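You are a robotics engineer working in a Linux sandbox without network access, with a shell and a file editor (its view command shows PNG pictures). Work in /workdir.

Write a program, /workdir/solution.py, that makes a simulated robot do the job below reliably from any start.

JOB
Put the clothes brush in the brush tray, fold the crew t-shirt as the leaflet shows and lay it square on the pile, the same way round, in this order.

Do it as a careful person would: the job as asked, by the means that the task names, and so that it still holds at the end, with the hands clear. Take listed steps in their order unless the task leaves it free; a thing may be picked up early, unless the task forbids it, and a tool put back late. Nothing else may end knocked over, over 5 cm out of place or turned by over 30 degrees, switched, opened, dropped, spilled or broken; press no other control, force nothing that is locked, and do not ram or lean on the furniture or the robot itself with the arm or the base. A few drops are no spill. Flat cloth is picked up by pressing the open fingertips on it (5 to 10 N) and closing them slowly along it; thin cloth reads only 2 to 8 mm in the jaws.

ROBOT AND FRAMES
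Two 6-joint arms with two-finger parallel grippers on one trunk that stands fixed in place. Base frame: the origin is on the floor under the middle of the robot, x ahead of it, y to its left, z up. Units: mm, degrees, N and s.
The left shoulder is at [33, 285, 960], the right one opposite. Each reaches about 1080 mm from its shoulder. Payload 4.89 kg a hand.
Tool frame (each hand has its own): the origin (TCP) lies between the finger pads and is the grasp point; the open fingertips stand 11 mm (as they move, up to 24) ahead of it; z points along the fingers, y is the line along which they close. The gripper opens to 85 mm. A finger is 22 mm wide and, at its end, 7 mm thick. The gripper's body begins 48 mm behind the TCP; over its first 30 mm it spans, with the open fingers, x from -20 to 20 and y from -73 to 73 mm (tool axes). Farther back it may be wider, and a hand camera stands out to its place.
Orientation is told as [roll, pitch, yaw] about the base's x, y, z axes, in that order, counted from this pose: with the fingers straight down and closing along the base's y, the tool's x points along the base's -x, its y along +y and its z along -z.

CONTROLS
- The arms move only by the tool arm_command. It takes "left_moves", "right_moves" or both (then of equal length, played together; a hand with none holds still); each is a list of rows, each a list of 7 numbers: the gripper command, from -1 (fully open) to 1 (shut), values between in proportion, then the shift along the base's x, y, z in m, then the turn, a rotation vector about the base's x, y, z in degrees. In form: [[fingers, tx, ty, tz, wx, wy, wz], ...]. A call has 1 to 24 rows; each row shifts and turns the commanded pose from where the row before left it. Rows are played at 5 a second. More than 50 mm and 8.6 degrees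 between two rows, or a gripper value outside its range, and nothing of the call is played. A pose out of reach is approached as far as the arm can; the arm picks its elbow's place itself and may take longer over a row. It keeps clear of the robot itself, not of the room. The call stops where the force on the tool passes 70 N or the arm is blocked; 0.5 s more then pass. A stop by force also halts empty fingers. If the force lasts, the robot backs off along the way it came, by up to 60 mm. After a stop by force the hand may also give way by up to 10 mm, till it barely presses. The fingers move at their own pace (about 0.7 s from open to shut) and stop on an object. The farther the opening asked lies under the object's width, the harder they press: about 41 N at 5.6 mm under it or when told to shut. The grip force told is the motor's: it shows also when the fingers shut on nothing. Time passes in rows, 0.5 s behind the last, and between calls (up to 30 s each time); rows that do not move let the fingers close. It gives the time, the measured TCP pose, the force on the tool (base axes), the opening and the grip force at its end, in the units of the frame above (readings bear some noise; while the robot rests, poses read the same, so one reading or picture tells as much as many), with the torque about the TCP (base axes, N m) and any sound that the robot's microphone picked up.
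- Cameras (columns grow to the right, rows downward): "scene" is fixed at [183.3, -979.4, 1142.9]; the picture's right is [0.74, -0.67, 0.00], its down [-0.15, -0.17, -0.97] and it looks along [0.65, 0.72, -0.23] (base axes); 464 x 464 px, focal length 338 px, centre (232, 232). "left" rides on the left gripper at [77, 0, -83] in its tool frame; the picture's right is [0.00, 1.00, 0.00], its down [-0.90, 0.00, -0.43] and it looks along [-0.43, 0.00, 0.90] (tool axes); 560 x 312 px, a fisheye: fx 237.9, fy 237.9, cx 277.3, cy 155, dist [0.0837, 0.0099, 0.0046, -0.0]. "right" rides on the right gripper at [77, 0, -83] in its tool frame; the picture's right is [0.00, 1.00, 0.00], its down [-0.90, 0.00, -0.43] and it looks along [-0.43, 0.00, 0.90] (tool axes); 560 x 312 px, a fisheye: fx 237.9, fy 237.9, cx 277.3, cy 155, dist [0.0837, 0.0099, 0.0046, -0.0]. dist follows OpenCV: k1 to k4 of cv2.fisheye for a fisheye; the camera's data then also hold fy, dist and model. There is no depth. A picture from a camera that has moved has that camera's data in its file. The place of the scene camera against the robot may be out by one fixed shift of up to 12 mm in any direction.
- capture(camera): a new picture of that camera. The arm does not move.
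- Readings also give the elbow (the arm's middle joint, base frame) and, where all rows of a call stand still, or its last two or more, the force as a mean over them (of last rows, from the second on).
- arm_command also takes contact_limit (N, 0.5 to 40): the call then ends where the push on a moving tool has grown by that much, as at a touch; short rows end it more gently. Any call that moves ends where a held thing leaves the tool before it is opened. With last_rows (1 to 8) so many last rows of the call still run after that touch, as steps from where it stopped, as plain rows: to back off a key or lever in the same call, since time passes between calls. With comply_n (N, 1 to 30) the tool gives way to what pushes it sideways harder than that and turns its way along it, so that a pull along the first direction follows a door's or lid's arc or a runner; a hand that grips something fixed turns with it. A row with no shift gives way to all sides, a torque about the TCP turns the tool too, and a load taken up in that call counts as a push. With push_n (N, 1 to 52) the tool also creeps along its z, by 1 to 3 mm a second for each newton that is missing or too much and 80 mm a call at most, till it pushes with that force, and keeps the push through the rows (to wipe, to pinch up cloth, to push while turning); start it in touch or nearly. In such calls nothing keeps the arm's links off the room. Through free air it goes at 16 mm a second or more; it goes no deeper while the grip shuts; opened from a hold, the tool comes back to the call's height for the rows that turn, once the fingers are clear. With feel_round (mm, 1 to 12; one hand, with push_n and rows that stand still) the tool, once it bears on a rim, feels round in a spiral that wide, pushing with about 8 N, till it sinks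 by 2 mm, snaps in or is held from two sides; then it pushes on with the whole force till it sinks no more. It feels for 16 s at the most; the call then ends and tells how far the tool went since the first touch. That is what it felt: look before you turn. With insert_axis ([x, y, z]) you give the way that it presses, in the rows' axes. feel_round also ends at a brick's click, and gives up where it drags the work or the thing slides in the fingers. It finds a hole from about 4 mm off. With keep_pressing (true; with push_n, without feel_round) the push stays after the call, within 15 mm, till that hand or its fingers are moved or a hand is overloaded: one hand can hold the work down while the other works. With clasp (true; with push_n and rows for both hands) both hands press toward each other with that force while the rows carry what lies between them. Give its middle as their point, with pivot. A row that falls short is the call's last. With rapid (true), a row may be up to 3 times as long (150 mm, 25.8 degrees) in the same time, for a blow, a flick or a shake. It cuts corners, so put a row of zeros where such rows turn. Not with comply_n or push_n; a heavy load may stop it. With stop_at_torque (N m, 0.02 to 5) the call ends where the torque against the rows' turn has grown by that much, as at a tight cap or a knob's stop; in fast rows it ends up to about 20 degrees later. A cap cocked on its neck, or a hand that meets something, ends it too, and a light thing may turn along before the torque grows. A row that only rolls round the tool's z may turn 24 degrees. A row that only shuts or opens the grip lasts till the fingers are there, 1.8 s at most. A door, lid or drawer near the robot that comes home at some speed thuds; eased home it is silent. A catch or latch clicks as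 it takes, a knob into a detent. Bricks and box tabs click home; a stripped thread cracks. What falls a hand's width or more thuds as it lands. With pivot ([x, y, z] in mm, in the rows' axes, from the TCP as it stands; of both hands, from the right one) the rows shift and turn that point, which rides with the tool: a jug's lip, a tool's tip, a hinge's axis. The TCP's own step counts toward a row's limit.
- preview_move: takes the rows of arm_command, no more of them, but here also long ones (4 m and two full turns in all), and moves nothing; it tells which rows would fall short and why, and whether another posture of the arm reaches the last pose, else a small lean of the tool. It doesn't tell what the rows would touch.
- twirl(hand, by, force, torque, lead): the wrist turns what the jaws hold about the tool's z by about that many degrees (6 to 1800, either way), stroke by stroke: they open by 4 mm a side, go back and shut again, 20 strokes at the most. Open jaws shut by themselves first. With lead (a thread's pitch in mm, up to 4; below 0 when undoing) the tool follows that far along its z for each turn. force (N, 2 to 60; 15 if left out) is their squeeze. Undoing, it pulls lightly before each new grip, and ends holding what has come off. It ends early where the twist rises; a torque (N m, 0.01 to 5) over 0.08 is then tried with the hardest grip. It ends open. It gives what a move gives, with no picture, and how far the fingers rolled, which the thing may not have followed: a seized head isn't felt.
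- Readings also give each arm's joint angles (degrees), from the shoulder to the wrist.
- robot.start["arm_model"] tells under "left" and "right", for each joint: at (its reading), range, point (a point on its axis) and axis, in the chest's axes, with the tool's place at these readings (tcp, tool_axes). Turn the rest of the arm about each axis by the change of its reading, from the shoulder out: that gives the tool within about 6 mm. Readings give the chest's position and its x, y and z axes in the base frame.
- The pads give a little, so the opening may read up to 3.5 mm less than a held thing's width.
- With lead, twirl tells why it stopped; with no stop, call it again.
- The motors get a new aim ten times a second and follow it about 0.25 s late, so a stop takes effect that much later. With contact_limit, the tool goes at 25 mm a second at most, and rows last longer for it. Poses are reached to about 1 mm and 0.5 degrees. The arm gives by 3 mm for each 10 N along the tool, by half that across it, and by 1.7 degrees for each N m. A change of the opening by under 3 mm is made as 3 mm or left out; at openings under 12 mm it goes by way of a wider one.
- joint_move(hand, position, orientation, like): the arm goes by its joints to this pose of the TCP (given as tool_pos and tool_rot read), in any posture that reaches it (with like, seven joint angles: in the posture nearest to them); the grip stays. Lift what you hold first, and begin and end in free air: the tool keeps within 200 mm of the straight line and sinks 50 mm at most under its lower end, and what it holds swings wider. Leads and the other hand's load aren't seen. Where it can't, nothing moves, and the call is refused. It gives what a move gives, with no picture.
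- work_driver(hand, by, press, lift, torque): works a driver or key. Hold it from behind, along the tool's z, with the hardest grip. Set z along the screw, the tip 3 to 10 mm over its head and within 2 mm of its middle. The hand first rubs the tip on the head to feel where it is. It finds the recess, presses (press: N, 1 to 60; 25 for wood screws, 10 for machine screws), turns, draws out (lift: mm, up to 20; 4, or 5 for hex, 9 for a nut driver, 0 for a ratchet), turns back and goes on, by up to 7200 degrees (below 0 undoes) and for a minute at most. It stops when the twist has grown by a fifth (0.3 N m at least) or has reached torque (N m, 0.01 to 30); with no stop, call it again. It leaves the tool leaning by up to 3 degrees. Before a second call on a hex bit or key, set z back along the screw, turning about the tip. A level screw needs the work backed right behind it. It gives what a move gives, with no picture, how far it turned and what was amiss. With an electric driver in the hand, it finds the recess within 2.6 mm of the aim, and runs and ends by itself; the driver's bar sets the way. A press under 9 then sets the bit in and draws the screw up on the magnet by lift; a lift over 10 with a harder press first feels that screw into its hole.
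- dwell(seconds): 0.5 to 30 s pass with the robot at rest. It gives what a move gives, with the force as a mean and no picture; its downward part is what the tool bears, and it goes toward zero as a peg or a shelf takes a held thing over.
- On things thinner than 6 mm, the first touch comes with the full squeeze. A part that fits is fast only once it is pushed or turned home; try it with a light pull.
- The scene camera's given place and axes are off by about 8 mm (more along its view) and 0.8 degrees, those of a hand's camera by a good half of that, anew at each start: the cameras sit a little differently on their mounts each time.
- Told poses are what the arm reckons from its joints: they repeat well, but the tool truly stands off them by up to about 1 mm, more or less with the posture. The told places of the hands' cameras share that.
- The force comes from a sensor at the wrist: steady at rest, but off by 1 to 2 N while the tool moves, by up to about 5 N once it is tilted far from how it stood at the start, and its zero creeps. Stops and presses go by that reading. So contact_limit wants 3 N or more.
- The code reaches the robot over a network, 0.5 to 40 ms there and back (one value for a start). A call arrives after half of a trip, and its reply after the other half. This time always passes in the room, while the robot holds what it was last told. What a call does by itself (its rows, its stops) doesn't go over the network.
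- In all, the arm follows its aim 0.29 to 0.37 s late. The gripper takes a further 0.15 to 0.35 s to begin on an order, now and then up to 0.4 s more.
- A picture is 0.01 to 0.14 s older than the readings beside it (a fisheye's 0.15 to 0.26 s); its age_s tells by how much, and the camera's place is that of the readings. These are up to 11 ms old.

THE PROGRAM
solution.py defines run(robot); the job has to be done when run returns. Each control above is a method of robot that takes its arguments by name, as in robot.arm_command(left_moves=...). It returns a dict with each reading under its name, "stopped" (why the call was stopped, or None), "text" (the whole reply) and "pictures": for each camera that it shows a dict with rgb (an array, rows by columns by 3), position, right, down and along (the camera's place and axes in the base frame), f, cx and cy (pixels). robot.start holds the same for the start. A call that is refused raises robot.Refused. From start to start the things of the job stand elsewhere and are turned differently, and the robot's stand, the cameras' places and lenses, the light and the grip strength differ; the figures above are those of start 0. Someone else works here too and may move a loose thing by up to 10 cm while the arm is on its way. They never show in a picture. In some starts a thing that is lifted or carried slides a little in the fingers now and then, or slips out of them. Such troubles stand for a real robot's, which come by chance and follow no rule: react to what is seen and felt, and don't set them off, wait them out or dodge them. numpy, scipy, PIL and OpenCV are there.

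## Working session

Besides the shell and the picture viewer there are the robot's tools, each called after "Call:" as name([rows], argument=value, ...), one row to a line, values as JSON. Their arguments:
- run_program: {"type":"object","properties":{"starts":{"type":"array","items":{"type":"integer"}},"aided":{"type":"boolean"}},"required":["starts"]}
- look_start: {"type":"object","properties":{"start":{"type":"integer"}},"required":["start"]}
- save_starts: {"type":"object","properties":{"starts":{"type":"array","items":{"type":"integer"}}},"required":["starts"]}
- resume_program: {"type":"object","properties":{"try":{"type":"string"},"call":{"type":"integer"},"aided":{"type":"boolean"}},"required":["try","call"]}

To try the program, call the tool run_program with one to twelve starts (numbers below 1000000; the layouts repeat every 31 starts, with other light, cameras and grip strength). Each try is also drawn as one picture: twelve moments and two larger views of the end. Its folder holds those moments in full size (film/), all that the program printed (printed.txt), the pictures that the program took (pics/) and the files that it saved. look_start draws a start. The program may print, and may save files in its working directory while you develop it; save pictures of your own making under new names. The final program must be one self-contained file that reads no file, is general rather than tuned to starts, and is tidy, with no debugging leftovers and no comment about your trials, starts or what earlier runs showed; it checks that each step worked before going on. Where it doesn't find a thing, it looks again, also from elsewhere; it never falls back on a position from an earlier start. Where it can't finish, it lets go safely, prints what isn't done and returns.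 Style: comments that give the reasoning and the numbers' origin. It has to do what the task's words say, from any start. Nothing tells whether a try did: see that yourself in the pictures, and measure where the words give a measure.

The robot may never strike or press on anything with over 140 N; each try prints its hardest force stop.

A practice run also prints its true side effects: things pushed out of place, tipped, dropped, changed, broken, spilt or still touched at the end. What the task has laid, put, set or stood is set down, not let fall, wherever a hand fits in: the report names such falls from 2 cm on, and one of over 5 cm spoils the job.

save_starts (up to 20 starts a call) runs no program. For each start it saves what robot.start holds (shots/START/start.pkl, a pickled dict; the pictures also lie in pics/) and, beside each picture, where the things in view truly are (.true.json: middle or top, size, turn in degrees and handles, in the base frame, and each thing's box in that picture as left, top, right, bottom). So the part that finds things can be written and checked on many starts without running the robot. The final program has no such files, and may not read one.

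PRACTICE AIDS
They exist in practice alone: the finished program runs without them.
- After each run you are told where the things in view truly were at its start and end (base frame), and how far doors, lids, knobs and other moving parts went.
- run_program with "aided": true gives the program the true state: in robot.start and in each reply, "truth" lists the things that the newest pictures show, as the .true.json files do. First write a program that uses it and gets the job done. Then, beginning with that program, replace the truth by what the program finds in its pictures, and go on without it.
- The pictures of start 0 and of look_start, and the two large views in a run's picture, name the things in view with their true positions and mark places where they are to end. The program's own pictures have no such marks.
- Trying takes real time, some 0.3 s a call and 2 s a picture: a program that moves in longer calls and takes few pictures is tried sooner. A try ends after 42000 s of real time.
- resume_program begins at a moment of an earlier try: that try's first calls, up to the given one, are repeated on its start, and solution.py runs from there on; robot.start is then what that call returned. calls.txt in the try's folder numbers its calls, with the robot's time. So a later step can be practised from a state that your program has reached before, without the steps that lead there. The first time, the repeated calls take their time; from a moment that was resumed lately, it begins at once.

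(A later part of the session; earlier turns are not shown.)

```bash
cd /workdir && cat job.py
```

```text
# ---------------------------------------------------------------- the job

WIDTH, FOLDED_LENGTH = 282.0, 362.0
REST = {'left': (vec(560, 560, 1080), tool(), 85), 'right': (vec(560, -620, 1080), tool(), 85)}
OTHER = {'left': 'right', 'right': 'left'}
UP = vec(0, 0, 1)


def mirrored(point, a, b):
    d = (b - a) / np.linalg.norm(b - a)
    return 2 * (a + d * ((point - a) @ d)) - point


class Job:
    def __init__(self, robot):
        self.arms = Arms(robot)

    # ---- looking

    def look(self, *ways, **poses):
        self.arms.move(*ways, poses, {hand: () for hand in poses})
        return [self.arms.picture(hand) for hand in poses]

    def overview(self, *ways, left=380, right=-300, back=0):
        return self.look(*ways, left=eye_at(vec(600 - back, left, 1290), 0, 7.5), right=eye_at(vec(600 - back, right, 1290), 0, 7.5))

    def search(self, what, finder):
        for place in ({}, dict(left=520, right=-480), dict(left=220, right=-180, back=50)):
            found = finder(self.overview(**place))
            if found is not None:
                return found
        raise GiveUp(what + ' not found')

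    def survey(self):
        turned = self.look(left=eye_at(vec(600, 380, 1290), -90, 7.5), right=eye_at(vec(600, -300, 1290), 90, 7.5))
        for hand, first, second in zip(HANDS, self.overview(), turned):
            self.arms.mount[hand] = mount_error(first, second)
        self.edge, self.left_end = self.search('table', find_table)
        self.tray = self.search('tray', self.see_tray)
        log('mount', *[m.round(2).tolist() for m in self.arms.mount.values()], 'table', self.edge, self.left_end)

    def locate_pile(self):
        pile = self.search('pile', lambda pictures: find_pile(pictures[1:]))
        self.pile = find_pile(self.look(right=self.over_pile(pile))) or pile
        log('pile', self.pile(0, 181), self.pile.angle); logtruth(self.arms, 'folded')

    @staticmethod
    def over_pile(pile):
        for back in range(0, 150, 10):
            pose = eye_at(at(pile(0, 180 + back), 1210), -90, -10)
            if reaches('right', *pose[:2]):
                break
        return pose

    # ---- brush and tray

    def see_tray(self, pictures):
        return find_tray(pictures, self.edge, self.left_end)

    def look_into_tray(self):
        """The tray, seen from straight above, and whether the brush lies in it."""
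        for _ in range(3):
            pictures = self.look(left=eye_at(at(self.tray.centre, 1060), 0, -10))
            tray, before = self.see_tray(pictures), self.tray
            self.tray = tray or self.search('tray', self.see_tray)
            if tray and np.linalg.norm(tray.centre - before.centre) < 45:
                break
        brush = find_brush(*pictures)
        log('tray', self.tray.centre, self.tray.angle, self.tray.size, 'brush', brush); logtruth(self.arms, 'brush')
        if not brush:
            return False
        ends = brush[0][:2] + np.outer([1, -1], heading(brush[1])) * BRUSH_SIZE[0] / 2 - self.tray.centre
        return np.all(np.abs(ends @ np.transpose([heading(self.tray.angle), heading(self.tray.angle + 90)])) < (90, 30))

    def stow_brush(self):
        def nearest_brush(pictures):
            brushes = [(np.linalg.norm(found[0] - picture.eye), *found, pictures)
                       for picture in pictures if (found := find_brush(picture))]
            return min(brushes, key=lambda item: item[0])[1:] if brushes else None

        for _ in range(7):
            top, angle, pictures = self.search('brush', nearest_brush)
            log('brush', top, angle); logtruth(self.arms, 'brush')
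            hand = 'left' if stretch('left', top - 25 * UP, tool(angle)) < 816 else 'right'
            if not self.take_brush(hand, top, angle):
                continue
            if hand == 'left':
                self.brush_into_tray()
            else:
                self.set_brush_down(hand, self.free_spot(pictures), 0, TABLE)
            self.arms.move({hand: (at(self.arms.tip(hand), TABLE + 150),)}, {hand: (None, None, 85)})
            if hand == 'left' and self.look_into_tray():
                return
        raise GiveUp('the brush is not in the tray')

    def take_brush(self, hand, top, angle):
        arms = self.arms
        arms.go(**{OTHER[hand]: REST[OTHER[hand]]})
        for _ in range(3):
            hover = top + 108 * UP
            found = find_brush(*self.look(**{hand: (hover, leaning(hand, hover, angle), 85)}))
            if not found:
                return False
            moved = np.linalg.norm(found[0] - top)
            top, angle = found
            if moved < 20:
                break
        arms.go(**{hand: (top + 10 * UP, leaning(hand, top, angle), 70)})
        stop = arms.go(**{hand: (top - 24 * UP,)}, contact_limit=8)
        if not stop:
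            arms.go(**{hand: (None, None, 0)})
        rep(arms, 'brush grip')
        if stop or not self.holds_brush(hand):
            arms.move({hand: (None, None, 75)}, {hand: (top + 80 * UP,)})
            return False
        self.above_foot = arms.tip(hand)[2] - (top[2] - BRUSH_HEIGHT)
        arms.go(**{hand: (at(arms.tip(hand), max(top[2] + 10, TABLE + 100)),)}, step=30)
        return self.holds_brush(hand)

    def holds_brush(self, hand):
        return 28 < self.arms.gap(hand) < 50

    def free_spot(self, pictures):
        """The clearest bit of table, for the brush lying along x, that both hands reach."""
        room = CELL * cv2.distanceTransform(np.uint8(plan_view(pictures, TABLE)[0] < 0.2), cv2.DIST_L2, 5)
        room = cv2.erode(room, np.ones((int(80 / CELL), 1)))[::4, ::4]
        for index in np.argsort(-room, axis=None):
            spot = GRID[::4, ::4].reshape(-1, 2)[index]
            if room.flat[index] < 26:
                break
            if spot[0] < 900 and abs(spot[1]) < 330 and all(stretch(hand, at(spot, TABLE + 10), tool()) < 808 for hand in HANDS):
                return spot
        raise GiveUp('no free place to pass the brush to the left hand')

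    def set_brush_down(self, hand, spot, angle, floor):
        arms = self.arms
        down = at(spot, floor + self.above_foot)
        arms.move({hand: (at(spot, arms.tip(hand)[2]), tool(angle))}, {hand: (down + 30 * UP,)})
        if self.holds_brush(hand):
            arms.go(**{hand: (down - 14 * UP,)}, step=3.2, contact_limit=4)
        rep(arms, 'brush down')
        arms.move({hand: (None, None, 56)})

    def brush_into_tray(self):
        for offset in (vec(40, -200, 200), vec(0, -240, 300), vec(60, -130, 330)):
            tray = self.see_tray(self.look(left=(at(self.tray.centre, TABLE) + offset, tool())))
            if tray or not self.holds_brush('left'):
                break
        self.tray = tray or self.tray
        log('tray', self.tray.centre, self.tray.angle)
        if self.holds_brush('left'):
            self.set_brush_down('left', self.tray.centre - 7 * heading(self.tray.angle), self.tray.angle - 180, TABLE + 4)

    def shift_tray(self, goal):
        """Drag the tray, just seen from above, by its left wall."""
        arms = self.arms
        for _ in range(4):
            tray = self.tray
            if np.linalg.norm(goal - tray.centre) < 16:
                return
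            wall = at(tray.centre + heading(tray.angle) * (TRAY_SIZE[0] / 2 - 1), TABLE + 10)
            arms.move({'left': (wall + 60 * UP, tool(tray.angle - 90), 24)}, {'left': (wall + 22 * UP,)})
            if not arms.go(left=(wall,), contact_limit=5):
                arms.go(left=(None, None, 0))
                rep(arms, 'tray grip')
                if 1 < arms.gap('left') < 10:
                    arms.go(left=(wall + at(goal - tray.centre, 2.0),))
                    tray.centre = goal.copy()
            arms.move({'left': (None, None, 24)}, {'left': (arms.tip('left') + 60 * UP,)})
            self.look_into_tray()
        raise GiveUp('the tray would not move')

    # ---- handling cloth

    def press(self, spots, floor, gap, layers, force=6.5, free=()):
        """Open fingertips onto the cloth. spots: hand -> (place, turn)."""
        arms = self.arms
        tips = {hand: np.asarray(place) if hand in free else at(place, floor + 11 * math.sqrt(1 - min(1, turn[2, 2] ** 2)) + layers * 0.5 - 0.5)
                for hand, (place, turn) in spots.items()}
        arms.move({hand: (tips[hand] + 75 * UP, spots[hand][1], gap) for hand in spots},
                  {hand: (tips[hand] + 30 * UP,) for hand in spots}, {hand: () for hand in spots})
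        zero = {hand: arms.force(hand)[2] for hand in spots}
        arms.move({hand: (tips[hand] + 6 * UP,) for hand in spots}, {hand: (tips[hand],) for hand in spots})
        for _ in range(5):
            short = {hand: force - (arms.force(hand)[2] - zero[hand]) for hand in spots if hand not in free}
            rep(arms, '  press')
            if all(-3.5 < value < 2.2 for value in short.values()):
                break
            arms.go(**{hand: (arms.tip(hand) - np.clip(0.42 * value, -3, 2.7) * UP,) for hand, value in short.items()})

    def pinch(self, spots, floor=TABLE, gap=40, layers=2, inward=False, force=6.5, free=(), lift=14):
        arms = self.arms
        todo = dict(spots)
        for attempt in range(2):
            self.press(todo, floor, gap, layers, force, free)
            ways = []
            if inward and len(todo) == 2:
                middle = (arms.tip('left') + arms.tip('right')) / 2
                ways.append({hand: (arms.tip(hand) + at(heading(bearing(middle - arms.tip(hand))), 0.0) * (gap / 2 - 2),) for hand in todo})
            tips = {hand: ways[0][hand][0] if ways else arms.tip(hand) for hand in todo}
            ways.append({hand: (None, None, 0) for hand in todo})
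            if V['sep'] or attempt:
                arms.move(*ways); ways = []
                rep(arms, '  shut')
            arms.move(*ways, {hand: (tips[hand] + 3 * UP,) for hand in todo}, {hand: () for hand in todo},
                      {hand: (tips[hand] + lift * UP,) for hand in todo})
            rep(arms, '  pinched')
            self.peek(*spots)
            todo = {hand: spots[hand] for hand in todo if arms.gap(hand) < 0.8}
            if not todo:
                return
        raise GiveUp('the cloth would not come up')

    def let_go(self, *hands, gap=34):
        arms = self.arms
        rep(arms, '  before letting go'); self.peek(*hands)
        arms.move({hand: (None, None, gap) for hand in hands},
                  {hand: (arms.tip(hand) - 45 * arms.turn(hand)[:, 2] + 35 * UP,) for hand in hands})

    def peek(self, *hands):
        for hand in hands:
            self.arms.picture(hand)
        scene(self.arms)

    def measure(self, outline, guess, doubt, z, hidden=None, **place):
        middle = Frame(*guess[:3])
        pictures = self.overview(left=max(middle(0, 60)[1], 120), right=min(middle(0, 600)[1], middle(0, 60)[1] - 440, 0))
        p, _, miss = fit_outline(pictures, outline, guess, doubt, z, hidden=hidden or (lambda xy: over(self.pile, xy, 15)))
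        log('  guess', np.array(guess, float)); log('  FIT  ', p, 'seen', np.isfinite(miss).mean().round(2), 'good', np.mean(np.abs(miss) < 6).round(2), 'pics', self.arms.shot.get('text', '')[:0])
        rep(self.arms, '  measured'); scene(self.arms)
        return p

    # ---- folding

    def spread(self):
        arms, edge = self.arms, self.edge
        heap = self.search('shirt', lambda pictures: find_heap(pictures, self.pile))
        middle = (heap.min(0) + heap.max(0)) / 2
        for back, side in ((290, 30), (330, 90), (270, -20)):
            eye = vec(min(heap[:, 0].max() - back, 800), middle[1] + side, 1100)
            neck = find_neck(self.look(left=eye_at(eye, 0, 7.5)), self.pile)
            if neck:
                break
        else:
            raise GiveUp("the shirt's collar was not found")
        log('neck', neck.origin, neck.angle)
        shoulder, tab = neck(-157, 64), at(neck(137.5, 106), TABLE + 28)
        tab_turn = leaning('right', tab, neck.angle, neck.angle + 19, least=25)
        tab[2] += 11 * (math.sqrt(1 - tab_turn[2, 2] ** 2) - 0.42)
        yaw = neck.angle + 12
        self.pinch({'left': (shoulder, leaning('left', at(shoulder, TABLE), yaw, yaw, least=20)), 'right': (tab, tab_turn)}, free=('right',))

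        hem_y = self.pile(-PILE_WIDTH / 2, vec(0, PILE_LENGTH))[:, 1].max() + 65
        span, ahead = 585.0, 62.0
        high = TABLE + 387
        arms.move({'left': (arms.tip('left') + (-60, 40, 155),), 'right': (arms.tip('right') + (-80, -60, 175),)},
                  {'left': (vec(edge, hem_y + span - 40, high), tool(36)), 'right': (vec(edge, hem_y + 20, high + ahead), tool(-15))})
        rep(arms, 'up'); self.peek()
        arms.go(left=(vec(edge - 150, hem_y + span, high), tool(72)), right=(vec(edge - 150, hem_y, high + ahead), tool(-30)), step=30)
        while span < 635:
            tension = (arms.force('right')[1] - arms.force('left')[1]) / 2
            rep(arms, f'hang span {span} tension {tension:.1f}')
            if tension > 1.9:
                break
            span += 10
            arms.go(left=(vec(edge - 150, hem_y + span, high),))
        self.peek(*HANDS)
        apart = math.hypot(span, ahead)
        arms.move({'left': (vec(edge - 90, hem_y + span, TABLE + 37),), 'right': (vec(edge - 90 + 0.3 * ahead, hem_y, TABLE + 37 + ahead),)},
                  {'left': (vec(edge + 40, hem_y + span, TABLE + 42),), 'right': (vec(edge + 40 + ahead, hem_y, TABLE + 42),)})
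        rep(arms, 'edge'); self.peek()
        hem = vec(edge + 450, hem_y, TABLE + 18)
        while not reaches('right', hem, leaning('right', hem, -30)):
            hem[0] -= 5
        lead = V['rot'] - ahead
        while not reaches('left', far := hem + (lead, apart, 3), leaning('left', far, 60)):
            lead -= 5
        ways = []
        for part in (0.55, 1.0):
            right = arms.tip('right') + part * (hem - arms.tip('right'))
            dx = -ahead + (lead + ahead) * (0.3 if part < 1 else 1)
            left = right + (dx, math.sqrt(apart ** 2 - dx ** 2), 3)
            swing = math.degrees(math.asin((dx + ahead) / apart))
            ways.append({'left': (left, leaning('left', left, 72 - swing)), 'right': (right, leaning('right', right, -30 - swing))})
        arms.move(*ways, step=36)
        rep(arms, 'far'); self.peek()
        angle = bearing(left - right) - 5.8
        frame = Frame(*left[:2], angle)
        frame = Frame(*frame(-145, -62), angle)
        back = -132 * at(frame.across, 0.0)
        end = right + back + 4 * UP
        arms.move({'right': (right + 0.45 * back + 50 * UP,)},
                  {'right': (end, leaning('right', end, -30 - swing, angle - 90, least=-20))}, step=30)
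        self.let_go(*HANDS, gap=30)
        return self.measure(spread_outline, [*frame.origin, angle, 140, 140, -HALF, LENGTH, 0, 0],
                            [40, 40, 6, 25, 40, 12, 15, 12, 12], TABLE + 6)

    def fold_near_side(self, p):
        arms, frame = self.arms, Frame(*p[:3])
        far_top, far_hem, near_hem, length, du, dv = p[3:]
        near_top, near_end = np.clip(far_top - WIDTH, -152, -128), np.clip(far_hem - WIDTH, -168, -118)
        line = frame(near_top, 37), frame(near_end, length)
        along = V['g3'] == 'i'
        root, tip = frame(-207, 62), frame(-TOP_EDGE[-1][0] - du, TOP_EDGE[-1][1] + dv)
        out = (tip - root) / np.linalg.norm(tip - root)
        sleeve = tip - 32 * out + 38 * heading(bearing(out) + 90)
        sleeve = sleeve + out * max(0, self.edge + (20 if along else 34) - sleeve[0]) / out[0]
        corner = frame(near_hem + (19 if along else 29), length - (31 if along else 20))
        corner = corner + frame.across * max(0, self.edge + (16 if along else 30) - corner[0])
        log('  sleeve', frame.of(sleeve), 'corner', frame.of(corner), 'near', near_top, near_end)
        yaws = {'left': frame.angle - (90 if along else 180), 'right': frame.angle - (90 if along else 0)}
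        places = {'left': sleeve, 'right': corner}
        self.pinch({hand: (places[hand], tool(yaws[hand], 20 if along else 0, frame.angle - 90)) for hand in HANDS}, inward=along)
        middle, end = {}, {}
        for hand in HANDS:
            start = arms.tip(hand)
            goal = at(mirrored(start[:2], *line) - 30 * frame.across, TABLE + 25)
            end[hand] = (goal, leaning(hand, goal, yaws[hand], frame.angle - 90, least=-20))
            middle[hand] = ((start + goal) / 2 + 0.36 * np.linalg.norm(goal - start) * UP, tool(yaws[hand]))
        arms.move(middle, end, step=38)
        self.let_go(*HANDS)
        return self.measure(folded_outline, [*p[:3], far_top, far_hem, near_top, near_end, length, length],
                            [20, 20, 3, 8, 8, 25, 25, 8, 8], TABLE + 9)

    def draw_near(self, p):
        arms, frame = self.arms, Frame(*p[:3])
        far_top, far_end, near_top, near_end, far_length, length = p[3:]
        how = V['g4']
        inset, short = {'i': (20, 8), 'ii': (30, 20), 'press': (22, 0)}[how]
        grips = {'left': (near_top + inset, 85), 'right': (near_end + inset, length - 33)}
        skew = math.degrees(math.atan2((far_top + near_top - far_end - near_end) / 2, length))
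        hem_y = max(frame(0, length)[1] - 10, self.pile(-PILE_WIDTH / 2, vec(0, PILE_LENGTH))[:, 1].max() + 30)
        goal = Frame(self.edge + 16 - near_top, hem_y + length, 90 + skew)
        yaws = {'left': frame.angle - (180 if how == 'ii' else 90), 'right': frame.angle - (0 if how == 'ii' else 90)}
        spots = {hand: (frame(*grips[hand]), tool(yaws[hand])) for hand in HANDS}
        if how == 'press':
            self.press(spots, TABLE, 30, 4, force=5.5)
        else:
            self.pinch(spots, layers=4, inward=how == 'i', lift=10)
        arms.go(**{hand: (at(goal(*frame.of(arms.tip(hand))) + (short, 0), arms.tip(hand)[2]), tool(yaws[hand] + goal.angle - frame.angle))
                   for hand in HANDS}, step=32)
        self.let_go(*HANDS)
        return self.measure(folded_outline, [*goal.origin, goal.angle, *p[3:]], [30, 30, 4, 8, 8, 12, 12, 8, 8], TABLE + 9)

    def fold_hem(self, p):
        arms, frame = self.arms, Frame(*p[:3])
        far_top, far_end, near_top, near_end, far_length, near_length = p[3:]
        along = V['g5'] == 'i'
        inset, side = (19, 36) if along else (28, 27)
        grips = {'left': (near_end + side, near_length - inset), 'right': (far_end - side, far_length - inset)}
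        yaws = {'left': frame.angle - (0 if along else 90), 'right': frame.angle - (0 if along else 90)}
        self.pinch({hand: (frame(*grips[hand]), leaning(hand, at(frame(*grips[hand]), TABLE), yaws[hand], yaws[hand])) for hand in HANDS},
                   layers=4, inward=along)
        aside = (far_top + near_top - far_end - near_end) / 2
        lands = {hand: at(frame(frame.of(arms.tip(hand))[0] + aside, 2 * FOLDED_LENGTH - grips[hand][1] + 35), TABLE + 32) for hand in HANDS}
        back = -at(frame.up, 0.0)
        drag = next((d for d in range(0, 330, 10) if reaches('right', lands['right'] + d * back, tool(yaws['right'], 38, 32))), 330)
        log('  drag', drag)
        starts = {hand: arms.tip(hand) for hand in HANDS}
        ways = []
        if drag:
            starts = {hand: at(starts[hand] + (drag - 18) * back, PILE_TOP + 28) for hand in HANDS}
            ways += [{hand: (at(arms.tip(hand), PILE_TOP + 28),) for hand in HANDS},
                     {hand: (starts[hand], leaning(hand, starts[hand], yaws[hand])) for hand in HANDS}]
            arms.move(*ways, step=40); ways = []
            rep(arms, 'dragged'); self.peek()
        lands = {hand: lands[hand] + drag * back for hand in HANDS}
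        for part, height in ((0.35, 200), (0.64, 200), (1, 32)):
            tips = {hand: at(starts[hand] + part * (lands[hand] - starts[hand]), TABLE + height) for hand in HANDS}
            ways.append({'left': (tips['left'], tool(yaws['left'], 25 * part, frame.angle - 180) if part > 0.5 else leaning('left', tips['left'], yaws['left'])),
                         'right': (tips['right'], leaning('right', tips['right'], yaws['right']))})
        arms.move(*ways[:2], step=42)
        rep(arms, 'apex'); self.peek()
        arms.move(ways[2], step=36)
        self.let_go(*HANDS)
        far_mid, near_mid = (far_top + far_end) / 2, (near_top + near_end) / 2
        return self.measure(folded_outline, [*frame(0, drag), frame.angle, far_top, far_mid, near_top, near_mid, FOLDED_LENGTH, FOLDED_LENGTH],
                            [25, 30, 4, 10, 10, 10, 10, 25, 25], TABLE + 13)

    def turn_over(self, p):
        arms, frame, pile = self.arms, Frame(*p[:3]), self.pile
        far_top, far_end, near_top, near_end, far_length, near_length = p[3:]
        how, gap = V['g6']
        length, centre = (far_length + near_length) / 2, (far_top + far_end + near_top + near_end) / 4
        inset, side = (24, gap / 2 + 18) if how == 'i' else (gap / 2 + 12, 30)
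        grips = {'left': (far_end - side, far_length - inset), 'right': (near_end + side, near_length - inset)}
        if how == 'one':
            grips = {'right': (centre, length - inset)}
            arms.go(left=REST['left'])
        hands = list(grips)
        yaw = frame.angle - (180 if how == 'i' else 90)
        self.pinch({hand: (frame(*grips[hand]), leaning(hand, at(frame(*grips[hand]), TABLE), yaw, yaw)) for hand in hands},
                   layers=8, gap=gap, inward=how == 'i', force=8)
        held = {hand: frame.of(arms.tip(hand))[0] - centre for hand in hands}
        drop = length - inset + 10
        high = PILE_TOP + drop + 18

        def poses(middle, angle, z, least=0):
            """Hands holding the packet's fold, its collar to be toward angle when it lies face up."""
            tips = {hand: at(middle + heading(angle + 90) * held[hand], z) for hand in hands}
            return {hand: (tips[hand], leaning(hand, tips[hand], yaw + angle - frame.angle + 180, least=least)) for hand in hands}

        def works(way):
            return all(reaches(hand, *way[hand]) for hand in way)

        options = [(du, dv) for du in range(0, 240, 15) for dv in range(0, 140, 15)]
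        options.sort(key=lambda o: o[0] + 1.3 * o[1])
        du, dv = next((o for o in options if works(poses(pile(-o[0], o[1]), pile.angle, high))), options[-1])
        log('  lay offset', du, dv)
        start, origin = pile(-du, dv), frame(centre, length - inset)
        hang = frame(centre, length - inset - 150)
        arms.move(poses(origin + 0.6 * (hang - origin), frame.angle - 180, TABLE + 190), poses(hang, frame.angle - 180, high), step=42)
        rep(arms, 'hanging'); self.peek(*hands)
        arms.move(*[poses(hang + part * (start - hang), frame.angle - 180 + part * (pile.angle - frame.angle + 180), high) for part in (1 / 3, 2 / 3, 1)], step=42)
        rep(arms, 'turned'); self.peek()
        half = poses(pile(-du, dv + drop / 2), pile.angle, (high + PILE_TOP + 25) / 2, least=20)
        end = poses(pile(-du, dv + drop), pile.angle, TABLE + 30, least=30)
        for tip, _ in end.values():
            tip[2] += 39 * over(pile, tip, 30)
        arms.move(half, end, step=38)
        self.let_go(*hands, gap=40)
        self.shape = [-near_top + centre, -near_end + centre, -far_top + centre, -far_end + centre, near_length, far_length]
        guess = [*pile(-du, dv + 10), pile.angle, *self.shape]
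        if how == 'one':
            return guess
        pictures = self.look(left=eye_at(vec(600, max(start[1] + 160, 60), 1290), 0, 7.5), right=self.over_pile(Frame(*pile(0, 40), pile.angle)))
        q, _, miss = fit_outline(pictures, folded_outline, guess, [40, 40, 6, 4, 4, 4, 4, 10, 10], TABLE + 16, hidden=lambda xy: over(pile, xy, 15))
        log('  guess', np.array(guess)); log('  FIT  ', q, np.isfinite(miss).mean()); logtruth(arms, 'folded'); scene(arms)
        return q

    def slide_onto_pile(self, p):
        arms, frame, pile = self.arms, Frame(*p[:3]), self.pile
        how, gap = V['g7']
        length = (p[7] + p[8]) / 2
        middle = frame((p[3] + p[4] + p[5] + p[6]) / 4, length / 2)
        way = pile(0, 181) - middle
        inset = gap / 2 + 12 if how == 'ii' else 24
        u = (p[3] + p[4]) / 2 - inset
        du, dv = way @ frame.across, -way @ frame.up
        v = np.clip(length / 2 + 8 + dv / max(du, 1) * u, 90, length - 60)
        spot = frame(u, v)
        yaw = frame.angle - (0 if how == 'ii' else 90)
        log('  slide', way, 'grip', u, v)
        arms.go(left=eye_at(vec(560, max(spot[1] + 330, 40), 1200), 0, 7.5))
        spots = {'right': (spot, leaning('right', at(spot, PILE_TOP), yaw, yaw))}
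        floor = PILE_TOP if over(pile, spot, 5) else TABLE
        if how == 'press':
            self.press(spots, floor, gap, 8, force=5.5)
        else:
            self.pinch(spots, floor, gap, 8, force=8)
        short = {'ii': gap / 2, 'i': 8, 'press': 0}[how]
        goal = pile(u - (p[3] + p[4] + p[5] + p[6]) / 4 - short, v + 181 - length / 2)
        z = arms.tip('right')[2] if how == 'press' else PILE_TOP + 24
        ways = [] if floor == PILE_TOP else [{'right': (at(spot, z + 10),)}]
        arms.move(*ways, {'right': (at(goal, z), tool(yaw + pile.angle - frame.angle))}, step=25)
        self.peek('left')
        self.let_go('right', gap=gap)

    def inspect(self):
        self.look(left=eye_at(vec(600, max(self.pile(0, 180)[1] + 430, 60), 1200), 0, 7.5), right=self.over_pile(self.pile))
        logtruth(self.arms, 'folded'); scene(self.arms)
        self.look(right=(at(self.pile(0, 620), 860), tool(self.pile.angle, 45, self.pile.angle), 85))
        self.arms.go(right=REST['right'])


VARIANTS = {
    0: (140, 'ii', 'ii', 'ii', ('ii', 50), ('ii', 50), 0), 7: (70, 'i', 'i', 'i', ('one', 65), None, 0),
    9: (70, 'ii', 'press', 'ii', ('i', 50), ('i', 50), 0), 19: (140, 'i', 'ii', 'i', ('ii', 65), ('ii', 65), 1),
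    1: (70, 'i', 'press', 'i', ('i', 50), ('press', 80), 0), 14: (100, 'ii', 'i', 'ii', ('ii', 40), ('i', 65), 1),
    10: (140, 'ii', 'ii', 'ii', ('ii', 50), ('ii', 50), 0), 24: (100, 'i', 'ii', 'i', ('i', 65), ('i', 50), 0),
    6: (140, 'i', 'i', 'ii', ('one', 50), None, 0), 2: (100, 'ii', 'press', 'i', ('ii', 65), ('ii', 65), 0),
    11: (70, 'i', 'i', 'ii', ('i', 50), ('ii', 40), 1), 23: (140, 'ii', 'ii', 'ii', ('ii', 50), ('i', 50), 0)}
V = dict(zip(('rot', 'g3', 'g4', 'g5', 'g6', 'g7', 'sep'), VARIANTS.get(start_no() % 31, VARIANTS[0])))


def run(robot):
    job = Job(robot)
    log(V)
    try:
        job.survey()
        job.stow_brush()
        home = job.tray.centre.copy()
        job.shift_tray(vec(home[0], job.left_end - 85))
        job.locate_pile()
        if STOP_EARLY:
            job.look_into_tray(); job.shift_tray(home)
            return
        p = job.spread()
        for step in (job.fold_near_side, job.draw_near, job.fold_hem, job.turn_over):
            log('==', step.__name__)
            p = step(p)
        if V['g7']:
            log('== slide')
            job.slide_onto_pile(p)
        job.inspect()
        job.look_into_tray(); job.shift_tray(home)
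    except (GiveUp, robot.Refused) as trouble:
        print('Not done:', trouble); log('Not done:', trouble)
```

```bash
cd /workdir && cat find.py dev.py
```

```text
# ---------------------------------------------------------------- finding things

CELL = 2.0
GRID = np.stack(np.meshgrid(np.arange(500, 1400, CELL), np.arange(-950, 950, CELL), indexing='ij'), -1)
FINGERS = [[(140, 170), (215, 170), (215, 312), (0, 312)], [(345, 170), (420, 170), (560, 312), (345, 312)],
           [(0, 292), (560, 292), (560, 312), (0, 312)]]
PILE_TOP, PILE_WIDTH, PILE_LENGTH = TABLE + 39, 286.0, 372.0
BRUSH_SIZE, BRUSH_HEIGHT = (130.0, 42.0), 33.0
TRAY_SIZE, TRAY_HEIGHT = (180.0, 95.0), 22.0


def unhidden(picture, points):
    free = cv2.fillPoly(np.ones(picture.score.shape, np.float32), [np.int32(FINGERS[0])], 0)
    for corners in FINGERS[1:]:
        cv2.fillPoly(free, [np.int32(corners)], 0)
    return picture.sample(free, points) > 0.99


def mount_error(first, second):
    points = at(GRID, TABLE + 15)
    views, both = [], np.ones(GRID.shape[:2], np.uint8)
    for picture in (first, second):
        grey = np.nan_to_num(picture.sample(np.log(picture.rgb[..., 0] + 20), points))
        detail = cv2.GaussianBlur(grey, (0, 0), 1) - cv2.GaussianBlur(grey, (0, 0), 6)
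        views.append(np.uint8(np.clip(128 + 350 * detail, 0, 255)))
        both &= unhidden(picture, points)
    both &= np.linalg.norm(GRID - first.eye[:2], axis=-1) < 650
    both = cv2.erode(both, np.ones((27, 27))) & cv2.dilate(np.uint8(first.sample(first.score, points) > 0.8), np.ones((9, 9)))
    here = cv2.goodFeaturesToTrack(views[0], 150, 0.05, 6, mask=both, blockSize=9)
    if here is None or len(here) < 15:
        return np.zeros(6)
    there, found, _ = cv2.calcOpticalFlowPyrLK(*views, here, None, winSize=(23, 23), maxLevel=2)
    spots = [at(GRID[0, 0] + CELL * cells[found[:, 0] > 0, 0, ::-1], TABLE + 15) for cells in (here, there)]

    def landing(picture, spot, mount):
        eye = picture.eye + picture.axes @ mount[3:]
        ray = Rotation.from_rotvec(picture.axes @ mount[:3], degrees=True).apply(spot - picture.eye)
        return (eye + ray * (spot[:, 2:] - eye[2]) / ray[:, 2:])[:, :2]

    def misses(mount):
        apart = landing(first, spots[0], mount) - landing(second, spots[1], mount)
        return np.append(apart.ravel() / np.sqrt(1 + (apart.ravel() / 3) ** 2) / 3, mount / np.repeat([0.3, 3.0], 3))

    return least_squares(misses, np.zeros(6)).x


def plan_view(pictures, z):
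    """Colour score and colour on the plane at height z, from the nearest camera that sees each cell."""
    points = at(GRID, z)
    nearest = np.full(GRID.shape[:2], np.inf)
    score, rgb = np.full(GRID.shape[:2], np.nan, np.float32), np.zeros(points.shape, np.float32)
    for picture in pictures:
        distance = np.linalg.norm(GRID - picture.eye[:2], axis=-1)
        better = unhidden(picture, points) & (distance < nearest)
        nearest[better] = distance[better]
        score[better] = picture.sample(picture.score, points)[better]
        rgb[better] = picture.sample(picture.rgb, points)[better]
    return score, rgb


def blobs(mask, smallest, opening=3):
    """Outlines (table coordinates) of the mask's patches, largest first."""
    mask = cv2.morphologyEx(np.uint8(mask), cv2.MORPH_OPEN, np.ones((opening, opening)))
    contours = cv2.findContours(mask, cv2.RETR_EXTERNAL, cv2.CHAIN_APPROX_NONE)[0]
    outlines = [np.float32(GRID[0, 0] + CELL * c[:, 0, ::-1]) for c in contours]
    return sorted((o for o in outlines if cv2.contourArea(o) > smallest), key=cv2.contourArea, reverse=True)


class Box:
    """The smallest rectangle round an outline; angle is that of its long side."""

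    def __init__(self, outline, near_angle=0.0):
        centre, (a, b), angle = cv2.minAreaRect(outline)
        self.centre, self.size = vec(*centre), vec(max(a, b), min(a, b)) + CELL
        self.angle = (angle + (0 if a >= b else 90) - near_angle + 90) % 180 - 90 + near_angle
        self.filled = cv2.contourArea(outline) / max(a * b, 1)

    def like(self, size, tolerance):
        return self.filled > 0.8 and np.all(np.abs(self.size - size) < tolerance)


def is_cloth(score, rgb):
    return (score > 0.65) & (rgb[..., 1] < 0.76 * rgb[..., 0])


def find_table(pictures):
    score, _ = plan_view(pictures, TABLE)
    patches = blobs(score < 0.14, 3e5, 7)
    if not patches:
        return None
    x, y = patches[0].T
    left = np.percentile(y[x < x.min() + 300], 99)
    return np.median(x[(x < x.min() + 25) & (y < left - 40) & (y > y.min() + 40)]) - CELL, left


def find_tray(pictures, edge, left_end):
    score, rgb = plan_view(pictures, TABLE + 0.7 * TRAY_HEIGHT)
    pale = (score > 0.16) & ~is_cloth(score, rgb) & (GRID[..., 0] > edge + 8) & (GRID[..., 1] < left_end - 14)
    pale &= rgb[..., 2] > 0.45 * np.median(rgb[score < 0.14][:, 2])
    for outline in blobs(cv2.morphologyEx(np.uint8(pale), cv2.MORPH_CLOSE, np.ones((5, 5))), 8000, 7):
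        box = Box(outline, 90)
        if outline[:, 1].max() > left_end - 20 and 125 < box.size[0] < TRAY_SIZE[0] + 30:
            box.centre += heading(box.angle) * (TRAY_SIZE[0] + 3 - box.size[0]) / 2
            box.size[0] = TRAY_SIZE[0]
        if box.like(vec(*TRAY_SIZE) + 5, 22) and box.centre[0] < edge + 450 and box.centre[1] > left_end - 800:
            return box


def find_brush(picture):
    z = PILE_TOP + BRUSH_HEIGHT
    score, rgb = plan_view([picture], z)
    red, green = rgb[..., 0], rgb[..., 1]
    wood = (green > 0.76 * red) & (green < red) & (red > 90)
    wood &= np.linalg.norm(GRID - picture.eye[:2], axis=-1) < 1.15 * (picture.eye[2] - z)
    found = []
    for rank, level in enumerate((0.46, 0.41, 0.36)):
        for outline in blobs(wood & (score > level), 1500, 5):
            box = Box(outline)
            ray = at(box.centre, z) - picture.eye
            shrink = BRUSH_SIZE[0] / box.size[0]
            height = picture.eye[2] + ray[2] * shrink
            if box.like(vec(*BRUSH_SIZE) / shrink, 12) and TABLE - 20 < height < TABLE + 140:
                usual = min(TABLE + BRUSH_HEIGHT + 2, z, key=lambda level: abs(level - height))
                height = usual if height < usual + 0.09 * -ray[2] else height
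                found.append((np.hypot(*ray[:2]) + 10 * rank, picture.eye + ray * (height - picture.eye[2]) / ray[2], box.angle))
    return min(found, key=lambda item: item[0])[1:] if found else None


def find_pile(pictures):
    score, rgb = plan_view(pictures, PILE_TOP - 8)
    for outline in blobs(is_cloth(score, rgb), 6e4, 5):
        box = Box(outline)
        if box.like((PILE_LENGTH + 10, PILE_WIDTH + 10), 45):
            guess = [*box.centre + heading(box.angle) * PILE_LENGTH / 2, box.angle, *np.repeat([140, -140, 365], 2)]
            fit = fit_outline(pictures, folded_outline, guess, [30, 30, 4, 4, 4, 4, 4, 6, 6], PILE_TOP - 8, (30, 20, 14, 14))
            return Frame(*fit[0][:3])


def neck_outline(p):
    corners = [(78, 0), *shoulders(80, -207)[4:]]
    corners[-1] = (-207, top_edge(207) + p[3])
    return Frame(*p[:3])(*np.transpose(corners))


def over(pile, xy, margin=0.0):
    u, v = pile.of(xy)
    return (np.abs(u) < PILE_WIDTH / 2 + margin) & (np.abs(v - PILE_LENGTH / 2 + 5) < PILE_LENGTH / 2 + margin)


def find_heap(pictures, pile):
    score, rgb = plan_view(pictures, TABLE + 4)
    heaps = blobs(is_cloth(score, rgb) & ~over(pile, GRID, 45), 4e4)
    return heaps[0] if heaps else None


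def find_neck(pictures, pile):
    heap = find_heap(pictures, pile)
    if heap is None:
        return None
    score, _ = plan_view(pictures, TABLE + 4)
    score = np.clip(np.nan_to_num(score, nan=0.5), 0, 1)
    best = (-1, None)
    for angle in range(-60, 61, 4):
        points, normals = along_outline(neck_outline([0, 0, angle, 10]), [4, 4, 4, 4, 4, 4, 3, 6])
        origins = heap - Frame(0, 0, angle)(-78, 0)
        sides = []
        for side in (-5, 5):
            cells = np.float32((origins[:, None] + points + side * normals - GRID[0, 0]) / CELL)
            sides.append(cv2.remap(score, cells[..., 1], cells[..., 0], cv2.INTER_LINEAR).mean(1))
        match = sides[0] - sides[1]
        if match.max() > best[0]:
            best = match.max(), [*origins[match.argmax()], angle, 10]
    p, _, miss = fit_outline(pictures, neck_outline, best[1], [15, 15, 5, 15], TABLE + 4, (14, 14, 10))
    if np.mean(np.abs(miss) < 3) > 0.85:
        return Frame(*p[:3])


import time, os, re
np.set_printoptions(precision=1, suppress=True, linewidth=200)
T0 = time.time()
def log(*a):
    with open('log.txt', 'a') as f: print(*a, file=f)
def start_no(): return int(re.findall(r'start(\d+)', os.getcwd())[-1])
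def truth(r):
    t = r.get('truth', [])
    return t if isinstance(t, list) else t['things']
def rep(arms, m=''):
    l = arms.now
    log(f"{m} t={l['t']} real={time.time()-T0:.0f}", *[f"{h[0]}:{arms.pose(h)[0]} F{l[h+'_ft_force']} gap {l[h+'_finger_gap']}/{l[h+'_gripper_force']}" for h in HANDS], l['stopped'] or '')
def logtruth(arms, only=None):
    for t in truth(arms.shot):
        if only and only not in t['name']: continue
        log('   truth', {k: v for k, v in t.items() if k not in ('box',)})
def scene(arms):
    arms.shot = arms.robot.capture(camera='scene'); logtruth(arms, 'orange crew t-shirt')
```

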